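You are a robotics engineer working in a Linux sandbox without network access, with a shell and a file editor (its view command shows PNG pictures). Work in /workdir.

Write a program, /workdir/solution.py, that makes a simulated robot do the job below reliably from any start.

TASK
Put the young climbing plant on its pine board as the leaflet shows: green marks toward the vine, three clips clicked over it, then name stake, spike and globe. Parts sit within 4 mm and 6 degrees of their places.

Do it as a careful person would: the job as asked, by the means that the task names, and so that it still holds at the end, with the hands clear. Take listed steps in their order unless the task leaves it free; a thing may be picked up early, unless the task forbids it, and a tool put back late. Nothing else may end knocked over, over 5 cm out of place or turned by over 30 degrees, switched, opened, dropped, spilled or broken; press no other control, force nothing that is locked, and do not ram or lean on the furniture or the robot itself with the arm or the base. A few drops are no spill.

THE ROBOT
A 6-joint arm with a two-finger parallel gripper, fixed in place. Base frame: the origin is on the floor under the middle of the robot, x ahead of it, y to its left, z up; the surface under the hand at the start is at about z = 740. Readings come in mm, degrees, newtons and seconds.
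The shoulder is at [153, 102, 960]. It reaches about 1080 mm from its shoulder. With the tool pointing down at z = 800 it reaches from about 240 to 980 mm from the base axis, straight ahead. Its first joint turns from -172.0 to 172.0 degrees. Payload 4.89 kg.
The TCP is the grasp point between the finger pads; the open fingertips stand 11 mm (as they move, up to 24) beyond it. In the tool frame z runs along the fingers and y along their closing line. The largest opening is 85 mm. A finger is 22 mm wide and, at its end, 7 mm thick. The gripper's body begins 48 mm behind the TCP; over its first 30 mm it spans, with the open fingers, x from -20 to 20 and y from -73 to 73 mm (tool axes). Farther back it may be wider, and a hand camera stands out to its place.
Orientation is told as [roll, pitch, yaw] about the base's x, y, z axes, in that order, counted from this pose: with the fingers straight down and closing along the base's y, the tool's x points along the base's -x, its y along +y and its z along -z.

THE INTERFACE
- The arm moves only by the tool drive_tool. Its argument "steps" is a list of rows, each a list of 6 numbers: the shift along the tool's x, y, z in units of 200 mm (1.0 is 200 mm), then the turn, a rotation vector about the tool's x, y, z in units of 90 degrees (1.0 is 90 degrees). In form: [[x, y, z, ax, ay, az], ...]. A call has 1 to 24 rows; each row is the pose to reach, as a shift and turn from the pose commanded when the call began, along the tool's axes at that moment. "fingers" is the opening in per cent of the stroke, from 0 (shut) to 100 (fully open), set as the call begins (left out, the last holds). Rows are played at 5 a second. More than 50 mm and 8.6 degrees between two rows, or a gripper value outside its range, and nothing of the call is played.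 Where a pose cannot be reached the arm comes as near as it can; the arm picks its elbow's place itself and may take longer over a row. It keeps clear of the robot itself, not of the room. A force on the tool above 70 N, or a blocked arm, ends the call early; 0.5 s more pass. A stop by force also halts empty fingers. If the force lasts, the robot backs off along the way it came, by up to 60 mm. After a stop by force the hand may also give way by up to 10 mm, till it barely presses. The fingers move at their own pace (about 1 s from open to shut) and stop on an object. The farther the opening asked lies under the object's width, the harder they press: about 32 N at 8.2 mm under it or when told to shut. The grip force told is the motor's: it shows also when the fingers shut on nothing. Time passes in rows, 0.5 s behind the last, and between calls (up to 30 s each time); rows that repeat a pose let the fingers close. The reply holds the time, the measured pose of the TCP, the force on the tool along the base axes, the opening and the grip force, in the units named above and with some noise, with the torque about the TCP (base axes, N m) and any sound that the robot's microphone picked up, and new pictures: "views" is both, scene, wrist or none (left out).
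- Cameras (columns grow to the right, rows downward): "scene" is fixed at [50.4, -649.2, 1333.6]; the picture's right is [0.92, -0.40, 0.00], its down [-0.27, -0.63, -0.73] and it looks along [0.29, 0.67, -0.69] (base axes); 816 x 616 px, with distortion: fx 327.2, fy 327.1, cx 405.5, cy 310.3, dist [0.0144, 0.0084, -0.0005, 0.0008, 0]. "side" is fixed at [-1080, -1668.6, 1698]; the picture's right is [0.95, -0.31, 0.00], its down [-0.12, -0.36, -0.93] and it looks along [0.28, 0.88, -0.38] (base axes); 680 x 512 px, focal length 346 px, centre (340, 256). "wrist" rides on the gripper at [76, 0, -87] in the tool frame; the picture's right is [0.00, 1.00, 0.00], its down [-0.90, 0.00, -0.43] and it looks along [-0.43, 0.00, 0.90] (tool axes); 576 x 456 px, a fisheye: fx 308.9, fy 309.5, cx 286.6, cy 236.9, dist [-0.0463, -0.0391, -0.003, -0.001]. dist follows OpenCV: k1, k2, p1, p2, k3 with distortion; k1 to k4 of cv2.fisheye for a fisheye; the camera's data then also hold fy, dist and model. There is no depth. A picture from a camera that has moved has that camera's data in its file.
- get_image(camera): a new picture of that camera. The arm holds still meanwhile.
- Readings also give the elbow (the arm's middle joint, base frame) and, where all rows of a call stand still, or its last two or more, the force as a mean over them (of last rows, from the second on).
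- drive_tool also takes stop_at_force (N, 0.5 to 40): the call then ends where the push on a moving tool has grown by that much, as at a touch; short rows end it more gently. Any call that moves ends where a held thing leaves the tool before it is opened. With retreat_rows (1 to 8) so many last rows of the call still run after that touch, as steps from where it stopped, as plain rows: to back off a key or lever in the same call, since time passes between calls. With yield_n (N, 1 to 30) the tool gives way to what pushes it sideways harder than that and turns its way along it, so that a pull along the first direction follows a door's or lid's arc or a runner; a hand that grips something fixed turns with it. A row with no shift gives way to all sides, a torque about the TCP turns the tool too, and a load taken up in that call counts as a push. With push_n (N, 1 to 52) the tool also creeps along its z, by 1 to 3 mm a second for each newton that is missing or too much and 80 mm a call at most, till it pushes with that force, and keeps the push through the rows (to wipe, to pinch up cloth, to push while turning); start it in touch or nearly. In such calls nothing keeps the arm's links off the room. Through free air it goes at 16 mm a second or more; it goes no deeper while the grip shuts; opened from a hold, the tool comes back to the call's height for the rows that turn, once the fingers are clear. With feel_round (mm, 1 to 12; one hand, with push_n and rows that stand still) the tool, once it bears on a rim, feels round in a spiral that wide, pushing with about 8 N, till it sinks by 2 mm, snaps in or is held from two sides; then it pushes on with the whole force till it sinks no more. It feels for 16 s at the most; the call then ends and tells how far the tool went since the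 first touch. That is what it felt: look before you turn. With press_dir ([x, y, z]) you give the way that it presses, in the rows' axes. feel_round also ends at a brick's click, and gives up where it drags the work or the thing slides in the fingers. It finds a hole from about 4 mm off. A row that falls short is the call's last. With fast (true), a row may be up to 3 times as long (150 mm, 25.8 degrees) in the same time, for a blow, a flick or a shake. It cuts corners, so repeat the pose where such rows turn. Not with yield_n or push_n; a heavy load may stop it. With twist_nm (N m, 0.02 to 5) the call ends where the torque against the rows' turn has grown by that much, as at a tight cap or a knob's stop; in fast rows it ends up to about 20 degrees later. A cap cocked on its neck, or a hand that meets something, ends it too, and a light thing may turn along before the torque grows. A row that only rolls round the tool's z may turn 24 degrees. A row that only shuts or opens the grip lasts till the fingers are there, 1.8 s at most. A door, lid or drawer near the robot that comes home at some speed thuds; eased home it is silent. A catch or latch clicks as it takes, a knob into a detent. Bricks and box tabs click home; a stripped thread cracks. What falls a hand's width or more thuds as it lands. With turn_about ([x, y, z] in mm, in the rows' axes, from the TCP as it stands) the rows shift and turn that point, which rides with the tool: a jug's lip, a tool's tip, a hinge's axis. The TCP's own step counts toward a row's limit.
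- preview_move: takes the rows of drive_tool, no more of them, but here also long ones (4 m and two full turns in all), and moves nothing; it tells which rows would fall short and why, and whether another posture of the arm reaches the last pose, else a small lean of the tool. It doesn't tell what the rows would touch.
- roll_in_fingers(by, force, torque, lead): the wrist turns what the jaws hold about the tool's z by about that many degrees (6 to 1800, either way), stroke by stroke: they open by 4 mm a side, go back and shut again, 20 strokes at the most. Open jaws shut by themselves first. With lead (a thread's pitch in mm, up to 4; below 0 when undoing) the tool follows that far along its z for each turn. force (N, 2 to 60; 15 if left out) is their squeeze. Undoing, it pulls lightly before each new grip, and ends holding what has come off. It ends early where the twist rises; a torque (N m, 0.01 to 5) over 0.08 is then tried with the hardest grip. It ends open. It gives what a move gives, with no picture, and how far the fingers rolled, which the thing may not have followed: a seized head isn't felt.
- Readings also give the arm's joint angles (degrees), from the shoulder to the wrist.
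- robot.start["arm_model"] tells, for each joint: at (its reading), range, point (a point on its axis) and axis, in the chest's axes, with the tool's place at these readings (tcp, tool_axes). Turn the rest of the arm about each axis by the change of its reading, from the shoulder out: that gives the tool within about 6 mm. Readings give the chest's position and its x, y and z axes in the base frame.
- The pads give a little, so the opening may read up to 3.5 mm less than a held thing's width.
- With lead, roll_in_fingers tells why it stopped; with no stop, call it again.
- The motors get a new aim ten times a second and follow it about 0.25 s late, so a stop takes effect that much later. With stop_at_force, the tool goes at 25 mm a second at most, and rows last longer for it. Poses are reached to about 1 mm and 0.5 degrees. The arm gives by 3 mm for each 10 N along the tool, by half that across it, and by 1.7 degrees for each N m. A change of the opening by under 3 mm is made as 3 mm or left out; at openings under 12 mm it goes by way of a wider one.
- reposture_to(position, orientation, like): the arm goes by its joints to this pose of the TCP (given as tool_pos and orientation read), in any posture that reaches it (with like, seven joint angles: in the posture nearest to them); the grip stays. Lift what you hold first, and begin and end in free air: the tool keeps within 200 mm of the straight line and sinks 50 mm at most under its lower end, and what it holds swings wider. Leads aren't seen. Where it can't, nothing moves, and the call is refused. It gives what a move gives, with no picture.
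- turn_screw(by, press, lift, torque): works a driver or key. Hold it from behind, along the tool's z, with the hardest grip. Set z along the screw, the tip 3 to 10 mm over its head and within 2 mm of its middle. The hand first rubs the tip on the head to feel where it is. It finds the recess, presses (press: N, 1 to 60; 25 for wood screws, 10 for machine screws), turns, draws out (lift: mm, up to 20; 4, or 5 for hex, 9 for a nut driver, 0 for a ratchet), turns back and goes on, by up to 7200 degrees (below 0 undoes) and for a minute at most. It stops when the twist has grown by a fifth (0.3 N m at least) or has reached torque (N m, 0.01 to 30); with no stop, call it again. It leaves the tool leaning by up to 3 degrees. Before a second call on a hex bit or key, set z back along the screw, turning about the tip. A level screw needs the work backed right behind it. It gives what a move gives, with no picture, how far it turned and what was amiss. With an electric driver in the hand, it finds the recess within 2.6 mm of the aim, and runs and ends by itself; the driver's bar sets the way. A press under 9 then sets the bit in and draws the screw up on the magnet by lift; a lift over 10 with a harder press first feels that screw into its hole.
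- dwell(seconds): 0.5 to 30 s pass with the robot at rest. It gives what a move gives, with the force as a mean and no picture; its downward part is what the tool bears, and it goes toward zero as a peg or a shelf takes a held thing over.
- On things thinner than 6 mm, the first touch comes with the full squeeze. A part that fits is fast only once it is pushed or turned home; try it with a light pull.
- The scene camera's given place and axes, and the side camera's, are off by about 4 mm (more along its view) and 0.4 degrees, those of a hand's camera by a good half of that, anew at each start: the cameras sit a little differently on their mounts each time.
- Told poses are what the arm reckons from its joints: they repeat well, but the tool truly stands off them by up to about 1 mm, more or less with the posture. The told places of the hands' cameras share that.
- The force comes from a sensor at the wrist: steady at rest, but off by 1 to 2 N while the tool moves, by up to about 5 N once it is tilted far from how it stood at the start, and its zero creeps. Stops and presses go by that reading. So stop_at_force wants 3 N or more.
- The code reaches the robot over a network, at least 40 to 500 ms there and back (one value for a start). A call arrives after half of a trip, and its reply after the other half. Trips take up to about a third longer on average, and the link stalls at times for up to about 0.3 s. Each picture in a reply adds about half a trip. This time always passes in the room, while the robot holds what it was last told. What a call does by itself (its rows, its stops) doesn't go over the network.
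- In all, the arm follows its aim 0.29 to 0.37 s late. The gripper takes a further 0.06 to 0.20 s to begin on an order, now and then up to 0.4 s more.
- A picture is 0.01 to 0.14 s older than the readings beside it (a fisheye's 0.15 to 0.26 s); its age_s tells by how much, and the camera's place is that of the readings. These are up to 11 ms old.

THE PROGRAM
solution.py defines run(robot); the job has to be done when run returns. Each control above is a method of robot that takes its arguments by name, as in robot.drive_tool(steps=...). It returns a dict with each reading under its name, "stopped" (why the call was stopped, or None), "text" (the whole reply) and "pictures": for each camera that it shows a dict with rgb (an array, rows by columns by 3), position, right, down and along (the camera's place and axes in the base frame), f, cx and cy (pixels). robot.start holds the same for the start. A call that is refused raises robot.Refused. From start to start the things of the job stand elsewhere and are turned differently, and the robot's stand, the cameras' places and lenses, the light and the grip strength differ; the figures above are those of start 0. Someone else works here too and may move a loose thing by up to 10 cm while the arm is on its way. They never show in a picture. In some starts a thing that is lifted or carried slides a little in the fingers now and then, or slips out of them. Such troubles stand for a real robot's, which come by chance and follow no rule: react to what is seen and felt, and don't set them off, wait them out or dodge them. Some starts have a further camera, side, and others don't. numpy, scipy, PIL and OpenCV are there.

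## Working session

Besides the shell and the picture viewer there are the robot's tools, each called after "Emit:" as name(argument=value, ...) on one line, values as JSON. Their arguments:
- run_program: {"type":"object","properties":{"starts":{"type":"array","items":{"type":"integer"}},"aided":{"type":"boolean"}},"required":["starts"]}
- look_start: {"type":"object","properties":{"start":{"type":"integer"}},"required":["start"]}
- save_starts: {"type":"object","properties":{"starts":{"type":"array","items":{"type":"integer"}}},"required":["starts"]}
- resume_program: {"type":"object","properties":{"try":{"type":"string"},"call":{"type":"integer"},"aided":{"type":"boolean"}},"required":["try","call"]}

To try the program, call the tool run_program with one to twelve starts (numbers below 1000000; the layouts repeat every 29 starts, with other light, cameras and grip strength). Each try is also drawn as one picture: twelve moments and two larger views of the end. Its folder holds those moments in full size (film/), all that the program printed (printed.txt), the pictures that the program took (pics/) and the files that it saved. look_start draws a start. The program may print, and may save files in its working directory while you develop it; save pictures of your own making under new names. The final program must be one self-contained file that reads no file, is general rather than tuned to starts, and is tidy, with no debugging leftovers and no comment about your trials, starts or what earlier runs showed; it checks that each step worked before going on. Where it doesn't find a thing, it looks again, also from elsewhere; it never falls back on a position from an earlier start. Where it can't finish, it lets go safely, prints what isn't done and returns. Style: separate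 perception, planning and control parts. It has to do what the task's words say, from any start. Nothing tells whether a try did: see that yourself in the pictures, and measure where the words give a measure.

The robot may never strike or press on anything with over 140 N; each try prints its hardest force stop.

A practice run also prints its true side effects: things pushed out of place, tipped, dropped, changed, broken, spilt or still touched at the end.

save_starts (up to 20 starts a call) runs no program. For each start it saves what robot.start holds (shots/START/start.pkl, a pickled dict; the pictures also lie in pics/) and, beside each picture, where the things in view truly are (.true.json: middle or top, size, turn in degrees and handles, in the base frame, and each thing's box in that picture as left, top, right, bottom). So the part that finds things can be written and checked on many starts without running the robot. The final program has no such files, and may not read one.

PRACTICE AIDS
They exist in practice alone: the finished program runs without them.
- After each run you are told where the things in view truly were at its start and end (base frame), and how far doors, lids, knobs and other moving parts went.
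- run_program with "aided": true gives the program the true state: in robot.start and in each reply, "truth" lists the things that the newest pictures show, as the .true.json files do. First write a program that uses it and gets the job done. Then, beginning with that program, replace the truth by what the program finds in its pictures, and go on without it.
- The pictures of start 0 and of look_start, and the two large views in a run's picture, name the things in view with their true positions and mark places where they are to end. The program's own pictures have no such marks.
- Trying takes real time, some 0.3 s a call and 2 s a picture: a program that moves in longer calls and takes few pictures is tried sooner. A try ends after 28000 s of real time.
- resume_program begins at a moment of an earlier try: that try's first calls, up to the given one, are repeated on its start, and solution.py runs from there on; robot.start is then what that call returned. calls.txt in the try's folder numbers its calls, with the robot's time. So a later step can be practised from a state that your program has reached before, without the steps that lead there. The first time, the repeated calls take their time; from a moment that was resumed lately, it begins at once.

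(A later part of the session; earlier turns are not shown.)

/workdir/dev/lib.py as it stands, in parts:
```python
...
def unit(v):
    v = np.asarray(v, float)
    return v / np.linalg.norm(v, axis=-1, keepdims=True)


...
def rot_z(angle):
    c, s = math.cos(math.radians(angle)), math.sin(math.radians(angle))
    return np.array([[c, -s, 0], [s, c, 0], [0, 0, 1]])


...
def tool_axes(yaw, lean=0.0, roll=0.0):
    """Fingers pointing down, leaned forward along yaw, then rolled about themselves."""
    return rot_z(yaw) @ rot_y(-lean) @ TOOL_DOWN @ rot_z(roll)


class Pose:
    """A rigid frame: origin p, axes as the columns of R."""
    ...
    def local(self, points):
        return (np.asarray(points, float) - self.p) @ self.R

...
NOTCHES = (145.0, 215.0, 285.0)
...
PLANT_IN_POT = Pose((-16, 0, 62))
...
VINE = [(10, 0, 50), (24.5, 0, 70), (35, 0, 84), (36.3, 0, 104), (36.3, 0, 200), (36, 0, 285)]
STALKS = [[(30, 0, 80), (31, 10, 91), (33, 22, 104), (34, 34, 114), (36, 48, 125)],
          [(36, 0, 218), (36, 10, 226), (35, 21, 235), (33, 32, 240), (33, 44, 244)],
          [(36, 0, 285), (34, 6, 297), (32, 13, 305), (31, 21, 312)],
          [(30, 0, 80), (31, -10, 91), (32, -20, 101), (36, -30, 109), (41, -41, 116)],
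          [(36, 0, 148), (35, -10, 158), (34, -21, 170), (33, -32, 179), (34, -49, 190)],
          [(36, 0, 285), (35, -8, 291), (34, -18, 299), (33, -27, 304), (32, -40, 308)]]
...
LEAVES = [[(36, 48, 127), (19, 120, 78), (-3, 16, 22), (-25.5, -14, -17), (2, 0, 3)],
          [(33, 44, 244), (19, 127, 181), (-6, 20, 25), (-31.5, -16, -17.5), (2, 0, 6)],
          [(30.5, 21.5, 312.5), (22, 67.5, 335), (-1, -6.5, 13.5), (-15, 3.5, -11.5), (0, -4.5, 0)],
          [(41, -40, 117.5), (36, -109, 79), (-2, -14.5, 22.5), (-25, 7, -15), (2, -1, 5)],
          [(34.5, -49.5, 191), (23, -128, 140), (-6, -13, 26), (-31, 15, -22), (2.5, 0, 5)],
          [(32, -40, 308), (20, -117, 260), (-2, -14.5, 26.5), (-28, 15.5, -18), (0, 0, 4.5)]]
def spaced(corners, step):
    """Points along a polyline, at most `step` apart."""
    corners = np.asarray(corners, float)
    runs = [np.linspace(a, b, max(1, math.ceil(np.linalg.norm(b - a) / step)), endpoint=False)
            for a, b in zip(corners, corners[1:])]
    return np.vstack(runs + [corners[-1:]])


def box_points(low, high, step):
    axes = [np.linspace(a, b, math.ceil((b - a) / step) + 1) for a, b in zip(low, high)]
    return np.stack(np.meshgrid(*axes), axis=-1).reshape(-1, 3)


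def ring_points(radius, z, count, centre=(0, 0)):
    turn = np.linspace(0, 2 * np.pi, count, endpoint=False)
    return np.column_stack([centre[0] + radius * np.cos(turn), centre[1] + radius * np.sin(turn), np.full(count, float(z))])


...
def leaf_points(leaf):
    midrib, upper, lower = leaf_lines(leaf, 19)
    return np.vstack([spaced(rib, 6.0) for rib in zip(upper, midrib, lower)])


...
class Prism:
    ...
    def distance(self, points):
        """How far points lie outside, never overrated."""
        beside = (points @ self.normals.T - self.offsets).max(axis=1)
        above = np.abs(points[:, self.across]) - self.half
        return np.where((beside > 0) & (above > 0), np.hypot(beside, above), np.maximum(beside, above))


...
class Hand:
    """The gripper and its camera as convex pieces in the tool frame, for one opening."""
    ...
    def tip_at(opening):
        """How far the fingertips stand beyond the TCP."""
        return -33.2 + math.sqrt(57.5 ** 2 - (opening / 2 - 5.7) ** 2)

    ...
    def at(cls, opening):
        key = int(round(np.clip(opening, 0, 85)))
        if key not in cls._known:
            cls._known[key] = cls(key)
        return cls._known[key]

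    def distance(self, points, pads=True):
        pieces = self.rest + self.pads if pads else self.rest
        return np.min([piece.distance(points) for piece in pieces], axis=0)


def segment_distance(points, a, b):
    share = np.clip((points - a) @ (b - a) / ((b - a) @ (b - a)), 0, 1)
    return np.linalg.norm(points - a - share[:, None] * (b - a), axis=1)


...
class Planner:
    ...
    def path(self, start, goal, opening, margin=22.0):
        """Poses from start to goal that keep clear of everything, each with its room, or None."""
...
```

```bash
cd /workdir; cat src/40_arm.py src/45_world.py src/60_control.py
```

```text
# ======================================================================================
# Planning: the arm's kinematics and the hand's shape
# ======================================================================================

class Kinematics:
    """Closed-form kinematics of the arm in its elbow-up posture."""

    UPPER, FORE, SIDE, WRIST, TOOL = 425.0, 392.1, 134.0, 100.0, 242.1
    LOW = np.array([-160.0, -80.0, 12.0, -55.0, 10.0, -170.0])
    HIGH = np.array([160.0, 100.0, 157.0, 260.0, 162.0, 170.0])

    def __init__(self, start):
        self.hub = np.array(start["chest position"], float) + start["arm_model"]["point"][0]

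    def joints(self, pose):
        """The joint angles for a pose of the TCP, or None where it is out of reach."""
        along = pose.R[:, 2]
        wrist = pose.p - self.TOOL * along - self.hub
        if flat(wrist) < self.SIDE + 40:
            return None
        q1 = bearing(wrist) - math.degrees(math.asin(self.SIDE / flat(wrist)))
        out, left = heading(q1), heading(q1 + 90)
        q5 = math.degrees(math.acos(np.clip(along @ left, -1, 1)))
        pitch = math.atan2(-(along @ out), -along[2])
        r = wrist @ out - self.WRIST * math.cos(pitch)
        h = wrist[2] + self.WRIST * math.sin(pitch)
        cosine = (r * r + h * h - self.UPPER ** 2 - self.FORE ** 2) / (2 * self.UPPER * self.FORE)
        if abs(cosine) > 1:
            return None
        q3 = math.acos(cosine)
        q2 = math.atan2(r, h) - math.atan2(self.FORE * math.sin(q3), self.UPPER + self.FORE * cosine)
        pivot = out * math.cos(pitch) - Z * math.sin(pitch)
        q6 = math.atan2(pose.R[:, 0] @ np.cross(pivot, along), -(pose.R[:, 0] @ pivot))
        q = np.array([q1, math.degrees(q2), math.degrees(q3), math.degrees(q2 + q3 - pitch), q5, math.degrees(q6)])
        return q if np.all(q >= self.LOW) and np.all(q <= self.HIGH) else None

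    def _chain(self, q):
        out, left = heading(q[0]), heading(q[0] + 90)
        q2, q3, q4, q5 = np.radians(q[1:5])
        elbow = self.hub + self.UPPER * (out * math.sin(q2) + Z * math.cos(q2))
        fore = elbow + self.FORE * (out * math.sin(q2 + q3) + Z * math.cos(q2 + q3))
        pitch = q2 + q3 - q4
        pivot = out * math.cos(pitch) - Z * math.sin(pitch)
        along = -math.sin(q5) * (out * math.sin(pitch) + Z * math.cos(pitch)) + math.cos(q5) * left
        return left, elbow, fore, pivot, along, fore + self.SIDE * left + self.WRIST * pivot

    def pose(self, q):
        _, _, _, pivot, along, wrist = self._chain(q)
        q6 = math.radians(q[5])
        x = -pivot * math.cos(q6) + np.cross(pivot, along) * math.sin(q6)
        return Pose(wrist + self.TOOL * along, np.column_stack([x, np.cross(along, x), along]))

    def links(self, q):
        """Capsules (end, end, radius) round the links, from the base to the flange."""
        left, elbow, fore, pivot, along, wrist = self._chain(q)
        knuckle = fore + self.SIDE * left
        return [(self.hub - 260 * Z, self.hub + 20 * Z, 85.0),
                (self.hub + 138 * left, elbow + 138 * left, 65.0),
                (elbow + 7 * left, fore + 7 * left, 50.0),
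                (fore - 15 * left, knuckle, 46.0),
                (knuckle - 25 * pivot, wrist, 46.0),
                (wrist - 25 * along, wrist + 75 * along, 45.0)]


class Prism:
    """A convex outline in a plane of the tool frame, drawn out to both sides of that plane."""

    def __init__(self, outline, across, half):
        outline = cv2.convexHull(np.array(outline, np.float32))[:, 0].astype(float)
        plane = [axis for axis in range(3) if axis != across]
        edges = np.roll(outline, -1, axis=0) - outline
        normals = unit(np.column_stack([edges[:, 1], -edges[:, 0]]))
        self.normals = np.zeros((len(outline), 3))
        self.normals[:, plane] = normals
        self.offsets = np.sum(normals * outline, axis=1)
        self.across, self.half = across, half
        self.corners = np.zeros((2, len(outline), 3))
        self.corners[:, :, plane] = outline
        self.corners[:, :, across] = [[-half], [half]]
        self.corners = self.corners.reshape(-1, 3)

    def distance(self, points):
        """How far points lie outside, never overrated."""
        beside = (points @ self.normals.T - self.offsets).max(axis=1)
        above = np.abs(points[:, self.across]) - self.half
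        return np.where((beside > 0) & (above > 0), np.hypot(beside, above), np.maximum(beside, above))


def round_bar(a, b, radius):
    """The outline of a flat link with round ends."""
    turn = np.radians(np.arange(0, 360, 45) + 22.5)
    ring = 1.04 * radius * np.column_stack([np.cos(turn), np.sin(turn)])
    return np.vstack([ring + a, ring + b])


class Hand:
    """The gripper and its camera as convex pieces in the tool frame, for one opening."""

    _known = {}

    def __init__(self, opening):
        half = opening / 2
        swing = math.asin((half - 5.7) / 57.5)
        self.tip = self.tip_at(opening)
        knuckle = np.array([half + 7.5, self.tip - 44.5])
        outer = knuckle + (18.0, -6.5)
        drive = math.radians(39.8 - 7.4) - swing
        crank = np.array([30.6 + 31.8 * math.cos(drive), -83.5 + 31.8 * math.sin(drive)])
        pad = [(half, self.tip), (half + 8, self.tip), (half + 14, self.tip - 7),
               (half + 14, self.tip - 38), (half, self.tip - 38)]
        finger = [(np.vstack([round_bar(knuckle, outer, 6.5), [(half + 8, self.tip - 16), (half + 14, self.tip - 16)]]), 13.5),
                  (round_bar(knuckle, (13.2, -77.5), 6.5), 19.5),
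                  (round_bar(outer, crank, 7.0), 13.5),
                  (round_bar(crank, (30.6, -83.5), 7.0), 9.0)]
        self.pads = [Prism(np.array(pad) * (side, 1), 0, 11.0) for side in (-1, 1)]
        self.rest = [Prism(outline * (side, 1), 0, width) for outline, width in finger for side in (-1, 1)]
        self.rest += [Prism([(-20, -50), (20, -50), (43, -78), (43, -100), (-43, -100), (-43, -78)], 0, 20.0),
                      Prism([(-20, -72), (20, -72), (38, -100), (38, -150), (-38, -150), (-38, -100)], 1, 27.0),
                      Prism([(-20, -72), (20, -72), (38, -100), (38, -150), (-38, -150), (-38, -100)], 0, 27.0),
                      Prism([(-57, -79), (-28, -79), (-28, -126), (-57, -126)], 1, 20.0),
                      Prism([(64, -95), (89, -81), (100, -104), (75, -118)], 1, 16.0),
                      Prism([(36, -117), (72, -101), (76, -111), (36, -128)], 1, 7.0)]
        self.corners = np.vstack([piece.corners for piece in self.pads + self.rest])

    @staticmethod
    def tip_at(opening):
        """How far the fingertips stand beyond the TCP."""
        return -33.2 + math.sqrt(57.5 ** 2 - (opening / 2 - 5.7) ** 2)

    @classmethod
    def at(cls, opening):
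        key = int(round(np.clip(opening, 0, 85)))
        if key not in cls._known:
            cls._known[key] = cls(key)
        return cls._known[key]

    def distance(self, points, pads=True):
        pieces = self.rest + self.pads if pads else self.rest
        return np.min([piece.distance(points) for piece in pieces], axis=0)


def segment_distance(points, a, b):
    share = np.clip((points - a) @ (b - a) / ((b - a) @ (b - a)), 0, 1)
    return np.linalg.norm(points - a - share[:, None] * (b - a), axis=1)


# ======================================================================================
# Planning: obstacles and paths
# ======================================================================================

class Blob:
    """An obstacle: points that each stand for a small ball."""

    def __init__(self, points, radius):
        self.points = np.asarray(points, float)
        self.radius = np.broadcast_to(np.asarray(radius, float), len(self.points))
        self.centre = (self.points.min(axis=0) + self.points.max(axis=0)) / 2
        self.reach = np.linalg.norm(self.points - self.centre, axis=1).max() + self.radius.max()
        self._tree = None

    def placed(self, pose):
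        return Blob(pose(self.points), self.radius)

    def joined(self, other):
        return Blob(np.vstack([self.points, other.points]), np.r_[self.radius, other.radius])

    def distance(self, points):
        if self._tree is None:
            self._tree = cKDTree(self.points)
        gap, index = self._tree.query(points)
        return gap - self.radius[index]


class Planner:
    """Knows the obstacles, measures the room round the arm and finds paths."""

    FAR = 60.0

    def __init__(self, kinematics):
        self.kin = kinematics
        self.things = {}
        self.floor = 0.0
        self.load = None
        self.random = np.random.default_rng(0)

    def room(self, pose, opening, ignore=(), q=None, pads=True):
        """The least gap between arm, hand or load and anything else; below zero where they meet."""
        q = self.kin.joints(pose) if q is None else q
        if q is None:
            return -math.inf
        hand, links = Hand.at(opening), self.kin.links(q)
        corners = pose(hand.corners)
        load = None if self.load is None else self.load.placed(pose)
        least = min(self.FAR, self._room_from_self(links, corners, load))
        least = min(least, min(min(a[2], b[2]) - radius for a, b, radius in links[2:]) - self.floor)
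        if "floor" not in ignore:
            least = min(least, corners[:, 2].min() - self.floor)
            if load is not None:
                least = min(least, (load.points[:, 2] - load.radius).min() - self.floor)
        middle = pose((15, 0, -70))
        for name, thing in self.things.items():
            if name in ignore:
                continue
            if np.linalg.norm(thing.centre - middle) < thing.reach + 115 + least:
                near = np.linalg.norm(thing.points - middle, axis=1) < 115 + least + thing.radius
                if near.any():
                    gaps = hand.distance(pose.local(thing.points[near]), pads) - thing.radius[near]
                    least = min(least, gaps.min())
            for a, b, radius in links[1:]:
                if segment_distance(thing.centre[None], a, b)[0] < thing.reach + radius + least:
                    least = min(least, (segment_distance(thing.points, a, b) - thing.radius).min() - radius)
            if load is not None and np.linalg.norm(thing.centre - load.centre) < thing.reach + load.reach + least:
                least = min(least, (thing.distance(load.points) - load.radius).min())
        return least

    @staticmethod
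    def _room_from_self(links, corners, load):
        """The gap from hand, wrist and load to the base and the long links."""
        wrist = np.array([links[5][0], links[5][1], links[4][0]])
        gaps = [segment_distance(corners, a, b).min() - radius for a, b, radius in links[:3]]
        gaps += [segment_distance(wrist, a, b).min() - radius - 46 for a, b, radius in links[:2]]
        if load is not None:
            gaps += [(segment_distance(load.points, a, b) - load.radius).min() - radius for a, b, radius in links[:5]]
        return min(gaps) + 10

    def room_along(self, poses, opening, ignore=(), pads=True, enough=-math.inf):
        """The least room on straight lines through the poses; gives up once it is under `enough`."""
        least = math.inf
        for a, b in zip(poses, poses[1:]):
            shift, turn = a.gap_to(b)
            count = max(1, math.ceil(shift / 6), math.ceil(turn / 3))
            for k in range(count + 1):
                least = min(least, self.room(a.toward(b, k / count), opening, ignore, pads=pads))
                if least < enough:
                    return least
        return least

    def path(self, start, goal, opening, margin=22.0):
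        """Poses from start to goal that keep clear of everything, each with its room, or None."""
        qa, qb = self.kin.joints(start), self.kin.joints(goal)
        if qa is None or qb is None:
            return None
        ends = [(pose, self.room(pose, opening)) for pose in (start, goal)]

        def clear(q):
            pose = self.kin.pose(q)
            wanted = min([margin] + [0.8 * room - 1 + 0.1 * np.linalg.norm(pose.p - end.p) for end, room in ends])
            return self.room(pose, opening, q=q) >= wanted and pose.R[2, 2] < -0.05

        def free(a, b):
            count = self._steps(a, b, 14.0)
            order = sorted(range(1, count + 1), key=lambda k: -(k & -k))
            return all(clear(a + (b - a) * k / count) for k in order)

        corners = [qa, qb] if free(qa, qb) else self._detour(qa, qb, clear, free)
        if corners is None:
            return None
        dense = []
        for a, b in zip(corners, corners[1:]):
            count = self._steps(a, b, 5.0)
            dense += [a + (b - a) * k / count for k in range(1, count + 1)]
        return self._paced(start, dense, opening)

    def _steps(self, a, b, length):
        sweep = np.abs(b - a) @ (13.0, 12.0, 9.0, 5.0, 4.5, 2.0)
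        shift, turn = self.kin.pose(a).gap_to(self.kin.pose(b))
        return max(1, math.ceil(max(0.35 * sweep, shift + 2.5 * turn) / length))

    def _detour(self, qa, qb, clear, free):
        """Grows a tree from each end till they meet, then cuts corners."""
        trees = [[(qa, None)], [(qb, None)]]
        weights = np.array([3.0, 3.0, 2.0, 1.0, 1.0, 0.5])

        def trace(tree, index):
            return [] if index is None else trace(tree, tree[index][1]) + [tree[index][0]]

        for attempt in range(1500):
            spread = np.array([12.0, 14.0, 16.0, 20.0, 20.0, 20.0]) * (0.4 + attempt / 250)
            side = attempt % 2
            share = self.random.random() ** 2
            q = qa + (qb - qa) * (1 - share if side else share) + spread * self.random.normal(size=6)
            if np.any(q < self.kin.LOW) or np.any(q > self.kin.HIGH) or not clear(q):
                continue
            links = []
            for tree in trees:
                nearest = sorted(range(len(tree)), key=lambda k: np.linalg.norm((tree[k][0] - q) * weights))
                links.append(next((k for k in nearest[:2] if free(tree[k][0], q)), None))
            if None not in links:
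                corners = trace(trees[0], links[0]) + [q] + trace(trees[1], links[1])[::-1]
                return self._shortened(corners, free)
            for tree, link in zip(trees, links):
                if link is not None:
                    tree.append((q, link))
        return None

    @staticmethod
    def _shortened(corners, free):
        for _ in range(3):
            k = 1
            while k < len(corners) - 1:
                before, after = corners[k - 1], corners[k + 1]
                pulled = 0.6 * corners[k] + 0.2 * (before + after)
                if free(before, after):
                    del corners[k]
                    continue
                if free(before, pulled) and free(pulled, after):
                    corners[k] = pulled
                k += 1
        return corners

    def _paced(self, start, dense, opening):
        """Thins a dense path out to rows: long ones in the open, short ones near things."""
        rows, last, previous = [], start, None
        for q in dense:
            pose = self.kin.pose(q)
            pace = np.clip(self.room(pose, opening, q=q) / 45, 0.3, 1.0)
            shift, turn = last.gap_to(pose)
            if previous is not None and (shift > 45 * pace or turn > 8 * pace):
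                rows.append(previous)
                last = previous
            previous = pose
        return rows + [previous]


# ======================================================================================
# Control: moving the arm and the fingers
# ======================================================================================

class Trouble(Exception):
    """A step did not work out."""


class Arm:
    """Drives the robot by poses in the base frame and keeps its latest readings."""

    def __init__(self, robot):
        self.robot = robot
        self.reply = robot.start
        self.aim = self.pose
        self.sounds = []

    @property
    def pose(self):
        turn = Rotation.from_euler("xyz", self.reply["orientation"], degrees=True).as_matrix()
        return Pose(self.reply["tool_pos"], turn @ TOOL_DOWN)

    @property
    def opening(self):
        return float(self.reply["grip_width"])

    @property
    def force(self):
        return np.array(self.reply.get("mean force") or self.reply["force"], float)

    def play(self, poses, **options):
        """Plays poses as rows. False where the call was stopped or fell short."""
        for first in range(0, len(poses), 24):
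            part = poses[first:first + 24]
            rows = [np.r_[self.aim.local(pose.p) / 200, vec_of(self.aim.R.T @ pose.R) / 90].tolist() for pose in part]
            self.reply = self.robot.drive_tool(steps=rows, **options)
            self.sounds += [line[6:].strip() for line in self.reply["text"].splitlines() if line.startswith("heard:")]
            shift, turn = self.pose.gap_to(part[-1])
            if self.reply["stopped"] or shift > 6 or turn > 3:
                self.aim = self.pose
                return False
            self.aim = part[-1]
        return True

    def line(self, goal, step=40.0, rest=0, **options):
        """A straight move in rows of at most `step`, then `rest` rows standing still."""
        shift, turn = self.aim.gap_to(goal)
        count = max(1, math.ceil(shift / step), math.ceil(turn / min(7.5, step / 2)))
        return self.play([self.aim.toward(goal, (k + 1) / count) for k in range(count)] + [goal] * rest, **options)

    def grip(self, opening, rows=5):
        self.play([self.aim] * rows, fingers=float(np.clip(opening / 85 * 100, 0, 100)))
        return self.opening
```

```bash
cd /workdir; cat dev/devlib.py dev/mk.sh dev/fake.py dev/pinch.py dev/m.py
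```

```text
import pickle, time
def snap(a,name,cam='wrist'):
    r=a.robot.get_image(camera=cam)
    d=dict(r['pictures'][cam]); d['tool_pos']=a.reply['tool_pos']; d['orientation']=a.reply['orientation']; d['truth']=r.get('truth'); d['grip']=a.reply['grip_width']
    pickle.dump(d,open(f'{name}.pkl','wb')); return r
def show(a,tag=''):
    l=a.reply
    extra=[x for x in l['text'].split('\n') if x.split(':')[0] not in ('time_s','tool_pos','orientation','force','mean force','moment','grip_width','grasp_force','joint angles','elbow','chest position','chest axes',"joints allow a turn about the tool's z of") and not x.startswith('stopped')]
    print(tag,'t',l['time_s'],'p',l['tool_pos'],'o',l['orientation'],'F',a.force.round(1).tolist(),'w',l['grip_width'],l['grasp_force'],(l['stopped'] or '')[:50],extra)
def tr(a,*names,cam='scene'):
    r=a.robot.get_image(camera=cam); print('   truth',[(t['name'].split()[-1],t['centre'],t['yaw'],t['tilt']) for n in names for t in r['truth'] if n in t['name'] and not(n=='clip' and t['centre'][2]<800)]); return r
def boxpts(lo,hi,s):
    g=np.stack(np.meshgrid(*[np.linspace(a,b,max(2,int((b-a)/s)+2)) for a,b in zip(lo,hi)]),-1).reshape(-1,3); return g
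CAM_P=np.array([76.,0,-87.]); CAM_A=unit([-0.43,0,0.903])
def look(target,dist,yaw,lean,roll=0):
    R=tool_axes(yaw,lean,roll); return Pose(np.array(target,float)-dist*(R@CAM_A)-R@CAM_P,R)
def travel(a,pl,goal,opening=None,**kw):
    w=a.opening if opening is None else max(opening,a.opening)
    P=pl.path(a.aim,goal,w)
    if P is None: raise Trouble('no path')
    if opening is not None: kw['fingers']=opening/85*100
    ok=a.play(P+[goal],**kw)
    if not ok: show(a,'SHORT')
    return ok
def start0_world(pl):
    pl.floor=749
    T=pl.things
    T['pot']=Blob(boxpts((515,-346,760),(647,-214,865),22),14)
    T['plant']=Blob(boxpts((555,-150,760),(605,90,1078),22),14)
    T['board']=Blob(boxpts((425,-262,760),(437,130,768),15),12)
    T['stake']=Blob(boxpts((430,-645,760),(440,-610,835),15),14)
    T['globe']=Blob([(529,-553,821),(529,-553,780)],26)
    T['spike']=Blob([(668,-480,815),(668,-480,790),(668,-480,770)],20)
    T['holders']=Blob([(580,-460,768),(580,-540,768)],25)
    ff=heading(-14); ll=heading(76); up=unit(ff*193+Z*265)
    T['leaflet']=Blob([np.array([905.,-414,873])+ll*u+up*v for u in np.linspace(-210,210,15) for v in np.linspace(-165,165,12)],25)
    T['wall']=Blob(boxpts((1050,-1000,760),(1051,500,1800),80),60)
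#!/bin/bash
# mk.sh [experiment]: dev/lib.py and solution.py from src/
cd /workdir; cat $(ls src/[0-8]*.py) dev/devlib.py > dev/lib.py
if [ -n "$1" ]; then cat dev/lib.py dev/$1.py > solution.py; else cat src/*.py > solution.py; fi
# kinematic dry run: python3 dev/fake.py START
import sys,pickle,os; sys.path.insert(0,'/workdir')
import numpy as np, solution as S
from scipy.spatial.transform import Rotation
class Fake:
    class Refused(Exception): pass
    def __init__(s,n):
        s.start=pickle.load(open(f'/workdir/shots/{n}/start.pkl','rb')); s.r=dict(s.start); s.r['truth']=[]; s.start['truth']=[]
        s.P=S.Pose(s.r['tool_pos'],Rotation.from_euler('xyz',s.r['orientation'],degrees=True).as_matrix()@S.TOOL_DOWN); s.K=S.Kinematics(s.start)
    def drive_tool(s,steps,fingers=None,**k):
        last=s.P
        for r in steps:
            P=s.P.nudged(np.array(r)*([200]*3+[90]*3)); g=last.gap_to(P); assert g[0]<=50 and g[1]<=8.6,g; last=P
            if s.K.joints(P) is None: print('OUT OF REACH',P.p)
        s.P=P; s.r=dict(s.r,tool_pos=P.p.round(1).tolist(),orientation=Rotation.from_matrix(P.R@S.TOOL_DOWN).as_euler('xyz',degrees=True).round(1).tolist(),text='',time_s=round(s.r['time_s']+0.2*len(steps)+0.8,1))
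        if fingers is not None: s.r['grip_width']=max(fingers*.85,6)
        return s.r
    def get_image(s,camera): return s.r
os.makedirs('/tmp/fake',exist_ok=True); f=Fake(int(sys.argv[1])); os.chdir('/tmp/fake'); S.run(f); print('end',f.r['time_s'])
import sys; sys.path.insert(0,'dev')
from lib import *
leaves=PLANT_IN_POT(np.vstack([leaf_points(l) for l in LEAVES])); stalks=PLANT_IN_POT(np.vstack([spaced(s,3) for s in STALKS])); vine=PLANT_IN_POT(spaced(VINE,3))
plantP=np.vstack([leaves,stalks,vine]); plantR=np.r_[np.zeros(len(leaves)),np.full(len(stalks),2.),np.full(len(vine),3.2)]
pot=np.vstack([ring_points(76,124,90),ring_points(76,110,60),ring_points(70,80,40),ring_points(50,108,40),ring_points(25,108,20),ring_points(60,30,30)])
def clip_pts(h,x):
    tab=box_points((-21,-6,-7),(-7,6,7),1); 
    body=np.vstack([box_points((-7,-13,-7),(-3.5,13,7),2)]+[box_points((-3.5,a,-7),(21,b,7),1.7) for a,b in ((13.3,16.6),(-16.6,-13.3))])
    o=np.array([30+x,0,30+h]); return tab+o,body+o
def boardpts(h):
    z=np.arange(-60,60.1,1.); out=[]
    for zz in z:
        w=13 if abs(zz)<8.75 else 15
        out.append(spaced([(24,-w,0),(36,-w,0),(36,w,0),(24,w,0),(24,-w,0)],1.5)+[0,0,30+h+zz])
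    return np.vstack(out)
boardall=np.vstack([spaced([(x,y,110),(x,y,430)],4) for x in (24,36) for y in (-15,0,15)])
class Case:
    def __init__(s,k):
        s.h=NOTCHES[k]; s.tab,s.body=clip_pts(s.h,-14.3); s.tab=s.tab[s.tab[:,0]<s.tab[:,0].min()+3.1]; _,s.home=clip_pts(s.h,-13); s.board=boardpts(s.h); s.board=s.board[s.board[:,0]>35]
        s.end=np.array([30-14.3-21,0,30+s.h]); s.others=np.vstack([np.vstack(clip_pts(h,-13))[::7] for h in NOTCHES if h!=s.h])
    def contact(s,R,tx,tz,shrink=0):
        # footprint: |x|<11, z in tip-38..tip ; tab end centre at (tx, tip-tz)
        def foot(P,grow=0):
            q=(P-s.end)@R+[tx,0,-tz]; return q,(abs(q[:,0])<11+grow)&(q[:,2]<grow)&(q[:,2]>-38-grow)
        sg=np.sign(R[0,1])
        q,m=foot(s.tab,-shrink)
        if not m.any(): return None
        y=sg*q[m,1]; a=s.tab[m][y<y.min()+0.15].mean(0); ya=y.min()
        q,m=foot(s.board,-shrink)
        if not m.any(): return None
        y=sg*q[m,1]; b=s.board[m][y>y.max()-0.15]; yb=y.max(); d=b-a; b=b[np.argmin(d[:,1]**2+d[:,2]**2)]
        q,m=foot(s.home,2.0)
        if m.any() and ((sg*q[m,1]).max()>yb-0.7 or (sg*q[m,1]).min()<ya+1): return None
        return a,b,ya,yb,sg
    def evaluate(s,x,full=False,extra=8):
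        az,lean,roll,tx,tz=x; R=tool_axes(az,lean,roll)
        c=s.contact(R,tx,tz)
        if c is None or s.contact(R,tx,tz,2.5) is None: return -99
        a,b,ya,yb,sg=c; w=yb-ya
        if w>75: return -99
        d=b-a; ang=np.degrees(np.arctan2(np.hypot(d[1],d[2]),d[0])); fr=np.degrees(np.arccos(abs(unit(d)@R[:,1]))); at=a+d*(30-a[0])/d[0]-[30,0,30+s.h]
        P=Pose(s.end-R@[tx,-sg*(ya+yb)/2,Hand.tip_at(w)-tz],R)
        cl=99
        for ww in (w-1,w+extra):
            H=Hand.at(ww); q=P.local(plantP); cl=min(cl,(H.distance(q)-plantR).min(),H.distance(P.local(pot)).min()-3,H.distance(P.local(boardall),False).min()+2,H.distance(P.local(s.others)).min())
        cl=min(cl,min(P(H.corners)[:,2].min(),(P((0,0,-242))[2]-50))-10,(segment_distance(plantP,P((0,0,-150)),P((0,0,-280)))).min()-42,(segment_distance(pot,P((0,0,-150)),P((0,0,-280)))).min()-42)
        pen=max(0,ang-LIM[0])+max(0,fr-LIM[1])+max(0,abs(at[1])-LIM[2])+max(0,abs(at[2])-LIM[3])
        if full: return dict(cl=round(cl,1),w=round(w,1),ang=round(ang),fr=round(fr),at=at[1:].round(1),a=(a-s.end).round(1),b=(b-[36,0,30+s.h]).round(1),P=P)
        return cl-pen
LIM=[12,25,7,7]
if __name__=='__main__':
    if len(sys.argv)>2: LIM[:]=map(float,sys.argv[2].split(','))
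    rng=np.random.default_rng(1)
    for k in map(int,sys.argv[1].split(',')):
        C=Case(k)
        for side in (90,-90):
            for flip in (0,180):
                X=[np.array([side+rng.uniform(-35,35),rng.uniform(35,115),flip+rng.uniform(-35,35),rng.uniform(-14,14),rng.uniform(-3,20)]) for _ in range(1200)]
                X.sort(key=lambda x:-C.evaluate(x)); res=[]
                for x in X[:3]:
                    b=C.evaluate(x)
                    for it in range(350):
                        y=x+rng.normal(size=5)*[4,4,5,2,2]*(1 if it<150 else 0.4); v=C.evaluate(y)
                        if v>b: x,b=y,v
                    res.append((b,x))
                b,x=max(res,key=lambda r:r[0]); r=C.evaluate(x,True)
                if r!=-99: r.pop('P')
                print('clip',k+1,'from','right' if side>0 else 'left','cam','down' if flip==0 else 'up',round(b,1),x.round(1).tolist(),r,flush=True)
import sys,pickle,cv2,numpy as np
# m.py out cols scale files...
out,cols,sc=sys.argv[1],int(sys.argv[2]),float(sys.argv[3])
ims=[]
for f in sys.argv[4:]:
    crop=None
    if '@' in f: f,c=f.split('@'); crop=list(map(int,c.split(',')))
    im=pickle.load(open(f,'rb'))['rgb'][:,:,::-1] if f.endswith('pkl') else cv2.imread(f)
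    if crop: im=im[crop[1]:crop[3],crop[0]:crop[2]]
    im=cv2.resize(np.ascontiguousarray(im),None,fx=sc,fy=sc,interpolation=cv2.INTER_CUBIC if sc>1 else cv2.INTER_AREA)
    cv2.putText(im,f.split('/')[-1][:24],(4,14),0,0.45,(255,255,0),1)
    ims.append(im)
h=max(i.shape[0] for i in ims); w=max(i.shape[1] for i in ims)
ims=[cv2.copyMakeBorder(i,0,h-i.shape[0],0,w-i.shape[1],0) for i in ims]
while len(ims)%cols: ims.append(np.zeros_like(ims[0]))
cv2.imwrite(out,np.vstack([np.hstack(ims[i:i+cols]) for i in range(0,len(ims),cols)]))
```

View /workdir/start0/pics/000_scene.png

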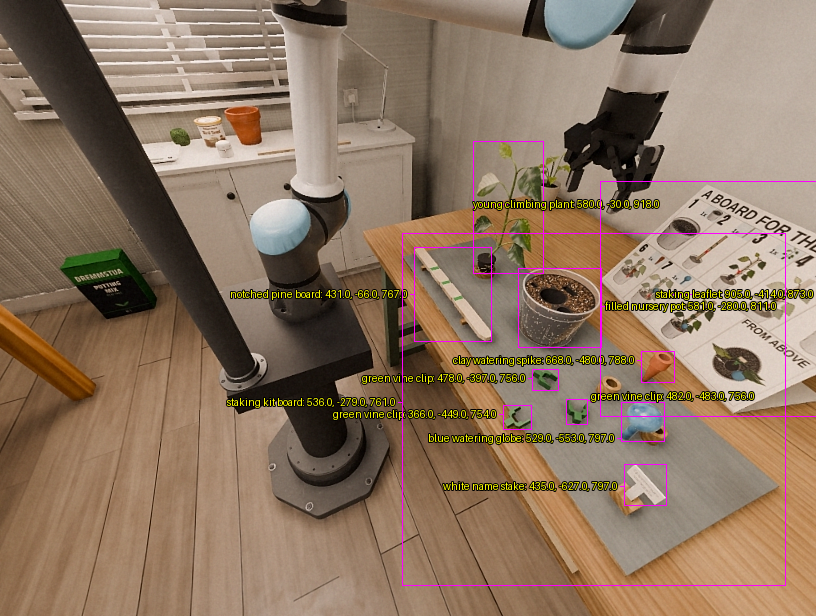

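```bash
cd /workdir; ls runs/008_start0 runs/008_start0/pics | head -50; tail -30 runs/008_start0/calls.txt; cat dev/e9.py dev/e10.py dev/e11.py; ls v | head -100; cat shots/0/pics/000_scene.true.json | head -c 3000
```

```text
runs/008_start0:
c4.pkl
calls.txt
film
film.png
pics
printed.txt
solution.py

runs/008_start0/pics:
090_scene.json
090_scene.png
100_scene.json
100_scene.png
106_scene.json
106_scene.png
114_scene.json
114_scene.png
118_wrist.json
118_wrist.png
119_scene.json
119_scene.png
68 88.9 s drive_tool
69 91.1 s drive_tool
70 92.3 s drive_tool
71 92.4 s get_image
72 92.7 s get_image
73 95.2 s drive_tool
74 96.6 s drive_tool
75 98.0 s drive_tool
76 99.4 s drive_tool
77 100.8 s drive_tool
78 102.2 s drive_tool
79 103.6 s drive_tool
80 103.8 s get_image
81 105.3 s drive_tool
82 106.7 s drive_tool
83 108.2 s drive_tool
84 109.5 s drive_tool
85 109.7 s get_image
86 111.2 s drive_tool
87 112.7 s drive_tool
88 114.1 s drive_tool
89 115.5 s drive_tool
90 116.9 s drive_tool
91 118.3 s drive_tool
92 118.4 s get_image
93 119.7 s drive_tool
94 121.7 s drive_tool
95 122.7 s drive_tool
96 122.9 s get_image
97 123.3 s get_image
def run(robot):
    a=Arm(robot)
    ph=-1; f=hd(ph); l=hd(ph+90)
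    R=toolR(ph,45)
    p=np.array([572.0,-279.6,944.5])
    a.go([520,-350,990],toolR(40,45)); a.go(p-40*f,R,fingers=26/85*100); a.go(p,step=8,hold=1); a.grip(0,6); a.show()
    for k in range(12):
        a.go(a.p-f*1.0,step=1.5,hold=2,v=True)
        if k in (3,7): tr(a,'clip','pine','nursery')
    tr(a,'clip','pine','nursery')
    a.go(a.p-f*25); a.go([500,-420,950],toolR(0,10)); a.grip(40,8); print(a.last['text'], a.last.keys())
def run(robot):
    a=Arm(robot); a.show()
    ph=-1; f=hd(ph); l=hd(ph+90)
    a.go(a.p-f*40)
    R=toolR(89,47); zt=R[:,2]; n=R[:,0]
    tab=np.array([602.5,-280.5,924.])
    p=tab-8.2*n-19.5*zt; print(p,n,zt)
    a.go([520,-350,990],toolR(40,45)); a.go(p-zt*70,R,fingers=70/85*100); a.go(p,step=15,hold=2); a.show(); a.snap('q0')
    for w in (50,46.5,43.3,40.1,46,39.2,46,38.3,46,37.4,46,36,46,34,0):
        a.grip(w,7); a.show(f'cmd {w}')
    a.snap('q1'); tr(a,'clip','pine','nursery')
    a.grip(70,6); tr(a,'clip','pine','nursery'); a.go(p-zt*70)
    R=toolR(ph,45)
    p=np.array([572.0,-279.9,944.5])
    a.go([520,-350,990],toolR(40,45)); a.go(p-40*f,R,fingers=26/85*100); a.go(p,step=8,hold=1); a.grip(0,6); a.show()
    for k in range(9):
        a.go(a.p-f*1.0,step=1.5,hold=2,v=True)
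        if k in (3,): tr(a,'clip','pine','nursery')
    tr(a,'clip','pine','nursery')
    a.grip(26,6); a.go(a.p-f*30); tr(a,'clip','pine','nursery')
def views(pl):
    V=[]
    for yaw in (0,30,60,90,120,150,180,-150,-120,-90,-60,-30):
        for lean,roll in ((60,0),(30,0),(100,180),(70,180),(40,180)):
            best=None
            for dist in (250,280,310,340):
                P=look((585,-30,950),dist,yaw,lean,roll)
                if P.R[2,2]<-0.1 and pl.room(P,85)>25: V.append((yaw,lean,roll,dist,P)); break
    return V
def run(robot):
    a=Arm(robot); pl=Planner(Kinematics(robot.start)); start0_world(pl)
    V=views(pl); V=[v for v in V if v[2]==0]+[v for v in V if v[2]!=0]
    print([v[:4] for v in V])
    # carry the plant away
    R=tool_axes(-1,45); g=Pose(np.array([571.+22,-30.4,749+66.5])-19*R[:,2],R)
    pl.things['plant']=Blob(boxpts((585,-150,830),(605,90,1078),22),14); travel(a,pl,g.shifted((-55,0,40)),24); a.line(g,step=10,rest=1); a.grip(0,6); show(a)
    a.line(g.shifted((0,0,60))); pl.load=Blob(g.local(pl.things.pop('plant').points),14)
    put=Pose.upright(150,-1000,0,-80)@Pose.upright(571,-30,0).inverse()@g
    put=Pose.upright(880,20,0,0)@Pose.upright(571,-30,0).inverse()@g
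    travel(a,pl,put.shifted((0,0,50))); a.line(put.shifted((0,0,-12)),step=4,stop_at_force=4); show(a); a.grip(24); 
    pl.things['plant']=pl.load.placed(a.pose); pl.load=None
    a.line(a.aim.shifted(-heading(0)*80+Z*30),step=15); a.grip(85); tr(a,'climbing')
    for k,v in list(enumerate(V))[::-1]:
        if pl.room(v[4],85)<15: continue
        travel(a,pl,v[4]); a.play([a.aim]); snap(a,f'B{k:02d}')
a.png
b.png
c.png
p857.png
p859.png
{"time_s": 0.0, "things": [{"name": "filled nursery pot", "centre": [581.0, -280.0, 811.0], "size": [154.0, 154.0, 125.0], "yaw": -91.0, "tilt": 0, "foot_top_z": [749.0, 874.0], "box": [518, 268, 601, 347]}, {"name": "notched pine board", "centre": [431.0, -66.0, 767.0], "size": [30.0, 400.0, 12.0], "yaw": -1.0, "tilt": 0, "foot_top_z": [761.0, 773.0], "box": [414, 247, 491, 341]}, {"name": "young climbing plant", "centre": [580.0, -30.0, 918.0], "size": [256.0, 68.0, 338.0], "yaw": -91.0, "tilt": 0, "foot_top_z": [749.0, 1087.0], "box": [473, 141, 543, 273]}, {"name": "white name stake", "centre": [435.0, -627.0, 797.0], "size": [46.0, 2.0, 88.0], "yaw": -91.0, "tilt": 3, "foot_top_z": [753.0, 841.0], "box": [624, 464, 666, 505]}, {"name": "clay watering spike", "centre": [668.0, -480.0, 788.0], "size": [30.0, 29.0, 78.0], "yaw": 149.0, "tilt": 0, "foot_top_z": [749.0, 827.0], "box": [641, 351, 674, 382]}, {"name": "blue watering globe", "centre": [529.0, -553.0, 797.0], "size": [48.0, 48.0, 96.0], "yaw": -31.0, "tilt": 0, "foot_top_z": [749.0, 845.0], "box": [621, 402, 664, 441]}, {"name": "green vine clip", "centre": [478.0, -397.0, 756.0], "size": [33.0, 14.0, 42.0], "yaw": -158.0, "tilt": 90, "foot_top_z": [749.0, 763.0], "box": [532, 369, 558, 390]}, {"name": "green vine clip", "centre": [482.0, -483.0, 756.0], "size": [33.0, 14.0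, 42.0], "yaw": -44.0, "tilt": 90, "foot_top_z": [749.0, 763.0], "box": [566, 399, 587, 424]}, {"name": "green vine clip", "centre": [366.0, -449.0, 754.0], "size": [33.0, 14.0, 42.0], "yaw": -92.0, "tilt": 112, "foot_top_z": [740.0, 769.0], "box": [503, 405, 531, 429]}, {"name": "staking kit board", "centre": [536.0, -279.0, 761.0], "size": [840.0, 320.0, 43.0], "yaw": -91.0, "tilt": 0, "foot_top_z": [740.0, 783.0], "box": [402, 233, 785, 585]}, {"name": "staking leaflet", "centre": [905.0, -414.0, 873.0], "size": [420.0, 193.0, 265.0], "yaw": -104.0, "tilt": 0, "foot_top_z": [740.0, 1005.0], "box": [600, 181, 835, 416]}]}
```

```bash
cd /workdir; cat > dev/pinch2.py <<'EOF'
import sys; sys.path.insert(0,'dev')
from lib import *
leaves=np.vstack([leaf_points(l) for l in LEAVES]); stalks=np.vstack([spaced(s,3) for s in STALKS]); vine=spaced(VINE,3)
plant0=np.vstack([leaves,stalks,vine]); plantR=np.r_[np.zeros(len(leaves)),np.full(len(stalks),2.),np.full(len(vine),3.2)]
pot=np.vstack([ring_points(76,124,70),ring_points(76,110,40),ring_points(70,80,30),ring_points(50,108,20)])
def clip_pts(h,x):
    end=box_points((-21,-6,-7),(-21,6,7),0.75)
    tips=np.vstack([box_points((21,a,-7),(21,b,7),1.1) for a,b in ((13.3,16.6),(-16.6,-13.3))])
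    body=np.vstack([box_points((-20,-6,-7),(-7,6,7),4),box_points((-7,-13,-7),(-3.5,13,7),4)]+[box_points((-3.5,a,-7),(21,b,7),3.5) for a,b in ((13.3,16.6),(-16.6,-13.3))])
    o=np.array([30+x,0,30+h]); return end+o,tips+o,body+o
def boardback(h):
    P=box_points((36,-15,-45),(36,15,45),1.0); P=P[(abs(P[:,2])>8.75)|(abs(P[:,1])<13.1)]
    return P+[0,0,30+h]
boardall=np.vstack([spaced([(x,y,110),(x,y,430)],5) for x in (24,36) for y in (-15,15)])
def hd(H,q,pads=True):
    m=(q[:,2]<45)&(q[:,2]>-170)&(abs(q[:,1])<95)&(q[:,0]>-75)&(q[:,0]<120)&((abs(q[:,0])<42)|(q[:,2]<-55))
    d=np.full(len(q),20.)
    if m.any(): d[m]=H.distance(q[m],pads)
    return d
class Case:
    def __init__(s,k,psi=0,margin=2.0):
        s.h=NOTCHES[k]; s.face,_,s.body=clip_pts(s.h-1,-14.3); _,s.tips,_=clip_pts(s.h-1,-13); s.board=boardback(s.h); s.m=margin
        s.end=np.array([30-14.3-21,0,30+s.h-1]); s.others=np.vstack([np.vstack(clip_pts(h,-13)[2])[::2] for h in NOTCHES if h!=s.h])
        s.plant=(PLANT_IN_POT@Pose(R=rot_z(psi)))(plant0)
    def contact(s,R,tx,tz):
        sg=np.sign(R[0,1]); out=[]
        def loc(P):
            q=(P-s.end)@R+[tx,0,-tz]; return sg*q[:,1],np.maximum(np.maximum(abs(q[:,0])-11,q[:,2]),-38-q[:,2])
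        yf,df=loc(s.face); yb,db=loc(s.board); yt,dt=loc(s.tips); yc,dc=loc(s.body)
        bad=max(0,df.min()+s.m+1)+max(0,db.min()+s.m+1)
        if bad>0: return 10+bad
        ya0=yf[df<0].min(); a=s.face[(df<0)&(yf<ya0+0.3)].mean(0)
        yb0=yb[db<0].max(); b=s.board[(db<0)&(yb>yb0-0.3)]; d=b-a; b=b[np.argmin(d[:,1]**2+d[:,2]**2)]
        for g in (-s.m,0,s.m):
            top=yb[db<g].max(); low=yf[df<g].min()
            bad=max(bad,np.max(np.minimum(yt-(top-0.8),max(g,0)+(s.m if g<=0 else 0)*0-dt+(0 if g>0 else s.m))))
            bad=max(bad,np.max(np.minimum(low-0.3-yc,g-dc)))
        if bad>0: return bad
        return a,b,ya0,yb0,sg
    def evaluate(s,x,full=False,extra=10):
        az,lean,roll,tx,tz=x; R=tool_axes(az,lean,roll)
        c=s.contact(R,tx,tz)
        if not isinstance(c,tuple): return -60-c
        a,b,ya,yb,sg=c; w=yb-ya
        if w>72: return -60
        d=b-a; ang=np.degrees(np.arctan2(np.hypot(d[1],d[2]),d[0])); fr=np.degrees(np.arccos(abs(unit(d)@R[:,1]))); at=a+d*(30-a[0])/d[0]-[30,0,30+s.h-1]
        P=Pose(s.end-R@[tx,-sg*(ya+yb)/2,Hand.tip_at(w)-tz],R)
        pen=max(0,ang-LIM[0])+max(0,fr-LIM[1])+max(0,abs(at[1])-LIM[2])+max(0,abs(at[2])-LIM[3])
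        if pen>25 and not full: return -25-pen
        q=P.local(s.plant); H=Hand.at(w+extra); H2=Hand.at(w-1)
        cp=min((hd(H2,q)-plantR).min(),(hd(H,q)-plantR).min())
        back=min((hd(H,q+[0,0,k])-plantR).min() for k in (20,45,75))
        ch=min(hd(H,P.local(pot)).min()-3,hd(H2,P.local(boardall),False).min()+2,hd(H,P.local(s.others)).min(),min(P(H.corners)[:,2].min(),(P((0,0,-242))[2]-50))-10,(segment_distance(s.plant,P((0,0,-150)),P((0,0,-280)))).min()-42,(segment_distance(pot,P((0,0,-150)),P((0,0,-280)))).min()-42)
        if full: return dict(plant=round(cp,1),back=round(back,1),hard=round(ch,1),w=round(w,1),ang=round(ang),fr=round(fr),at=at[1:].round(1).tolist(),a=(a-s.end).round(1)[1:].tolist(),b=(b-[36,0,30+s.h-1]).round(1)[1:].tolist(),P=P)
        return min(cp,back+1,ch)-pen
LIM=[12,25,7,7]
def search(C,side,flip,rng,n=1500,leans=(20,125)):
    X=[np.array([side+rng.uniform(-50,50),rng.uniform(*leans),flip+rng.uniform(-40,40),rng.uniform(-14,14),rng.uniform(-3,24)]) for _ in range(n)]
    X.sort(key=lambda x:-C.evaluate(x)); res=[]
    for x in X[:5]:
        b=C.evaluate(x)
        for it in range(400):
            y=x+rng.normal(size=5)*[4,4,5,2,2]*(1 if it<150 else 0.4 if it<300 else .2); v=C.evaluate(y)
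            if v>b: x,b=y,v
        res.append((b,x))
    return max(res,key=lambda r:r[0])
if __name__=='__main__':
    if len(sys.argv)>2: LIM[:]=map(float,sys.argv[2].split(','))
    psi=float(sys.argv[3]) if len(sys.argv)>3 else 0
    rng=np.random.default_rng(1)
    for k in map(int,sys.argv[1].split(',')):
        C=Case(k,psi)
        for side in (90,-90):
            for flip in (0,180):
                b,x=search(C,side,flip,rng); r=C.evaluate(x,True)
                if isinstance(r,dict): r.pop('P')
                print('clip',k+1,'from','right' if side>0 else 'left','cam','down' if flip==0 else 'up',round(b,1),x.round(1).tolist(),str(r).replace('np.float64','').replace("'",''),flush=True)
EOF
dev/mk.sh; export OMP_NUM_THREADS=1 OPENBLAS_NUM_THREADS=1; (time python3 dev/pinch2.py 0,1,2 18,28,9,9 > /tmp/p18.txt) 2>/tmp/t1 & python3 dev/pinch2.py 0,1,2 30,30,13,13 > /tmp/p30.txt; wait; cat /tmp/p18.txt; echo; cat /tmp/p30.txt /tmp/t1
```

```text
clip 1 from right cam down -8.0 [106.1, 119.0, -2.1, 9.2, -2.9] {plant: (-7.5), back: (-6.7), hard: (-7.5), w: (43.9), ang: 18, fr: 4, at: [6.0, -1.0], a: [-5.8, -1.2], b: [8.0, -1.0]}
clip 1 from right cam up -9.8 [117.6, 19.0, 197.0, 8.8, -4.9] {plant: (-9.8), back: (-8.3), hard: (-9.3), w: (43.5), ang: 17, fr: 6, at: [5.2, 3.4], a: [-5.6, 5.9], b: [7.0, 3.0]}
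clip 1 from left cam down -1.9 [-104.3, 65.6, -6.0, 7.4, -5.0] {plant: (-1.9), back: (-2.8), hard: (12.4), w: (43.1), ang: 15, fr: 2, at: [-2.6, 1.7], a: [5.7, 5.8], b: [-4.0, 1.0]}
clip 1 from left cam up -1.9 [-104.2, 66.6, 173.0, -9.0, -4.7] {plant: (-1.9), back: (-2.5), hard: (12.5), w: (43.2), ang: 15, fr: 3, at: [-3.5, 2.6], a: [5.6, 6.3], b: [-5.0, 2.0]}
clip 2 from right cam down -1.8 [130.8, 62.6, 5.9, 16.6, 4.9] {plant: (13.1), back: (11.7), hard: (5.7), w: (41.8), ang: 21, fr: 19, at: [12.7, 9.6], a: [-0.8, 7.0], b: [15.0, 10.0]}
clip 2 from right cam up -2.5 [104.9, 51.8, 189.1, 13.7, 1.8] {plant: (-2.4), back: (-3.5), hard: (7.4), w: (43.6), ang: 18, fr: 6, at: [2.6, -7.7], a: [-5.8, 0.1], b: [4.0, -9.0]}
clip 2 from left cam down -7.3 [-106.4, 91.1, -0.0, 5.3, -2.2] {plant: (-6.9), back: (-8.1), hard: (13.8), w: (43.9), ang: 18, fr: 2, at: [-6.0, 1.0], a: [5.6, 0.7], b: [-8.0, 1.0]}
clip 2 from left cam up 6.3 [-105.9, 102.4, 183.3, -1.3, -4.1] {plant: (6.3), back: (6.7), hard: (13.8), w: (43.7), ang: 17, fr: 2, at: [-5.1, -3.3], a: [5.8, -4.9], b: [-7.0, -3.0]}
clip 3 from right cam down 9.0 [105.5, 99.6, -2.9, -1.7, -3.7] {plant: (9.0), back: (10.2), hard: (13.6), w: (43.7), ang: 17, fr: 2, at: [5.1, -3.2], a: [-5.8, -4.6], b: [7.0, -3.0]}
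clip 3 from right cam up 8.6 [106.2, 97.9, 178.0, 5.6, -3.3] {plant: (9.2), back: (10.0), hard: (13.9), w: (43.9), ang: 19, fr: 3, at: [6.0, -3.1], a: [-5.8, -3.7], b: [8.0, -3.0]}
clip 3 from left cam down 11.8 [-102.9, 68.4, -4.0, 7.8, -5.0] {plant: (11.8), back: (13.0), hard: (11.9), w: (43.0), ang: 14, fr: 3, at: [-2.6, 1.6], a: [5.6, 5.3], b: [-4.0, 1.0]}
clip 3 from left cam up 11.9 [-103.8, 62.8, 174.5, -1.7, -3.1] {plant: (11.9), back: (11.9), hard: (12.1), w: (43.5), ang: 17, fr: 5, at: [-4.3, 1.7], a: [5.6, 5.9], b: [-6.0, 1.0]}

clip 1 from right cam down -4.9 [135.7, 74.5, 29.9, 12.1, 6.9] {plant: (2.5), back: (3.1), hard: (2.1), w: (51.1), ang: 37, fr: 9, at: [11.9, -12.7], a: [-6.0, 7.0], b: [15.0, -16.0]}
clip 1 from right cam up -3.0 [133.0, 77.0, 211.2, -15.4, 4.6] {plant: (2.2), back: (3.3), hard: (1.1), w: (48.8), ang: 34, fr: 12, at: [12.5, -11.8], a: [-2.2, 7.0], b: [15.0, -15.0]}
clip 1 from left cam down 6.4 [-127.2, 59.1, 0.1, 12.6, -2.2] {plant: (6.4), back: (5.9), hard: (6.5), w: (45.6), ang: 27, fr: 11, at: [-11.9, 9.4], a: [6.0, 5.9], b: [-15.0, 10.0]}
clip 1 from left cam up 3.9 [-132.0, 63.8, 178.1, -14.3, 0.2] {plant: (4.0), back: (2.9), hard: (4.4), w: (44.8), ang: 27, fr: 16, at: [-11.9, 10.4], a: [6.0, 6.6], b: [-15.0, 11.0]}
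clip 2 from right cam down 6.3 [131.3, 66.3, 4.4, 16.4, 6.5] {plant: (9.7), back: (7.1), hard: (6.3), w: (42.5), ang: 23, fr: 19, at: [12.5, 9.6], a: [-2.2, 7.0], b: [15.0, 10.0]}
clip 2 from right cam up 6.8 [132.0, 63.6, 183.3, -14.4, 0.5] {plant: (8.1), back: (7.8), hard: (6.8), w: (44.8), ang: 27, fr: 15, at: [11.9, 9.6], a: [-6.0, 7.0], b: [15.0, 10.0]}
clip 2 from left cam down 1.9 [-119.1, 91.9, 18.6, -6.5, -1.6] {plant: (13.7), back: (11.9), hard: (13.0), w: (52.2), ang: 39, fr: 10, at: [-11.9, 15.3], a: [6.0, -6.6], b: [-15.0, 19.0]}
clip 2 from left cam up -1.3 [-126.6, 81.4, 202.3, 11.8, -0.8] {plant: (10.4), back: (16.8), hard: (8.2), w: (51.2), ang: 38, fr: 13, at: [-11.9, 14.4], a: [6.0, -6.6], b: [-15.0, 18.0]}
clip 3 from right cam down 10.2 [107.5, 96.8, -7.4, -5.4, -3.5] {plant: (10.2), back: (10.7), hard: (13.8), w: (45.4), ang: 26, fr: 11, at: [6.0, 5.9], a: [-5.8, -6.1], b: [8.0, 8.0]}
clip 3 from right cam up 10.3 [107.8, 102.8, 173.2, -4.4, -3.2] {plant: (10.3), back: (10.8), hard: (13.8), w: (45.4), ang: 29, fr: 19, at: [4.3, 11.1], a: [-5.8, -6.1], b: [6.0, 14.0]}
clip 3 from left cam down 11.3 [-103.8, 59.7, -10.6, -2.6, -0.4] {plant: (11.3), back: (11.6), hard: (12.4), w: (44.9), ang: 28, fr: 17, at: [-0.1, -11.0], a: [5.5, 6.5], b: [-1.0, -14.0]}
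clip 3 from left cam up 12.2 [-104.8, 64.9, 178.7, -4.5, -3.5] {plant: (12.2), back: (12.7), hard: (12.3), w: (44.6), ang: 26, fr: 15, at: [-9.4, 9.8], a: [5.8, 2.5], b: [-12.0, 11.0]}

real	1m19.809s
user	1m18.928s
sys	0m0.115s
```

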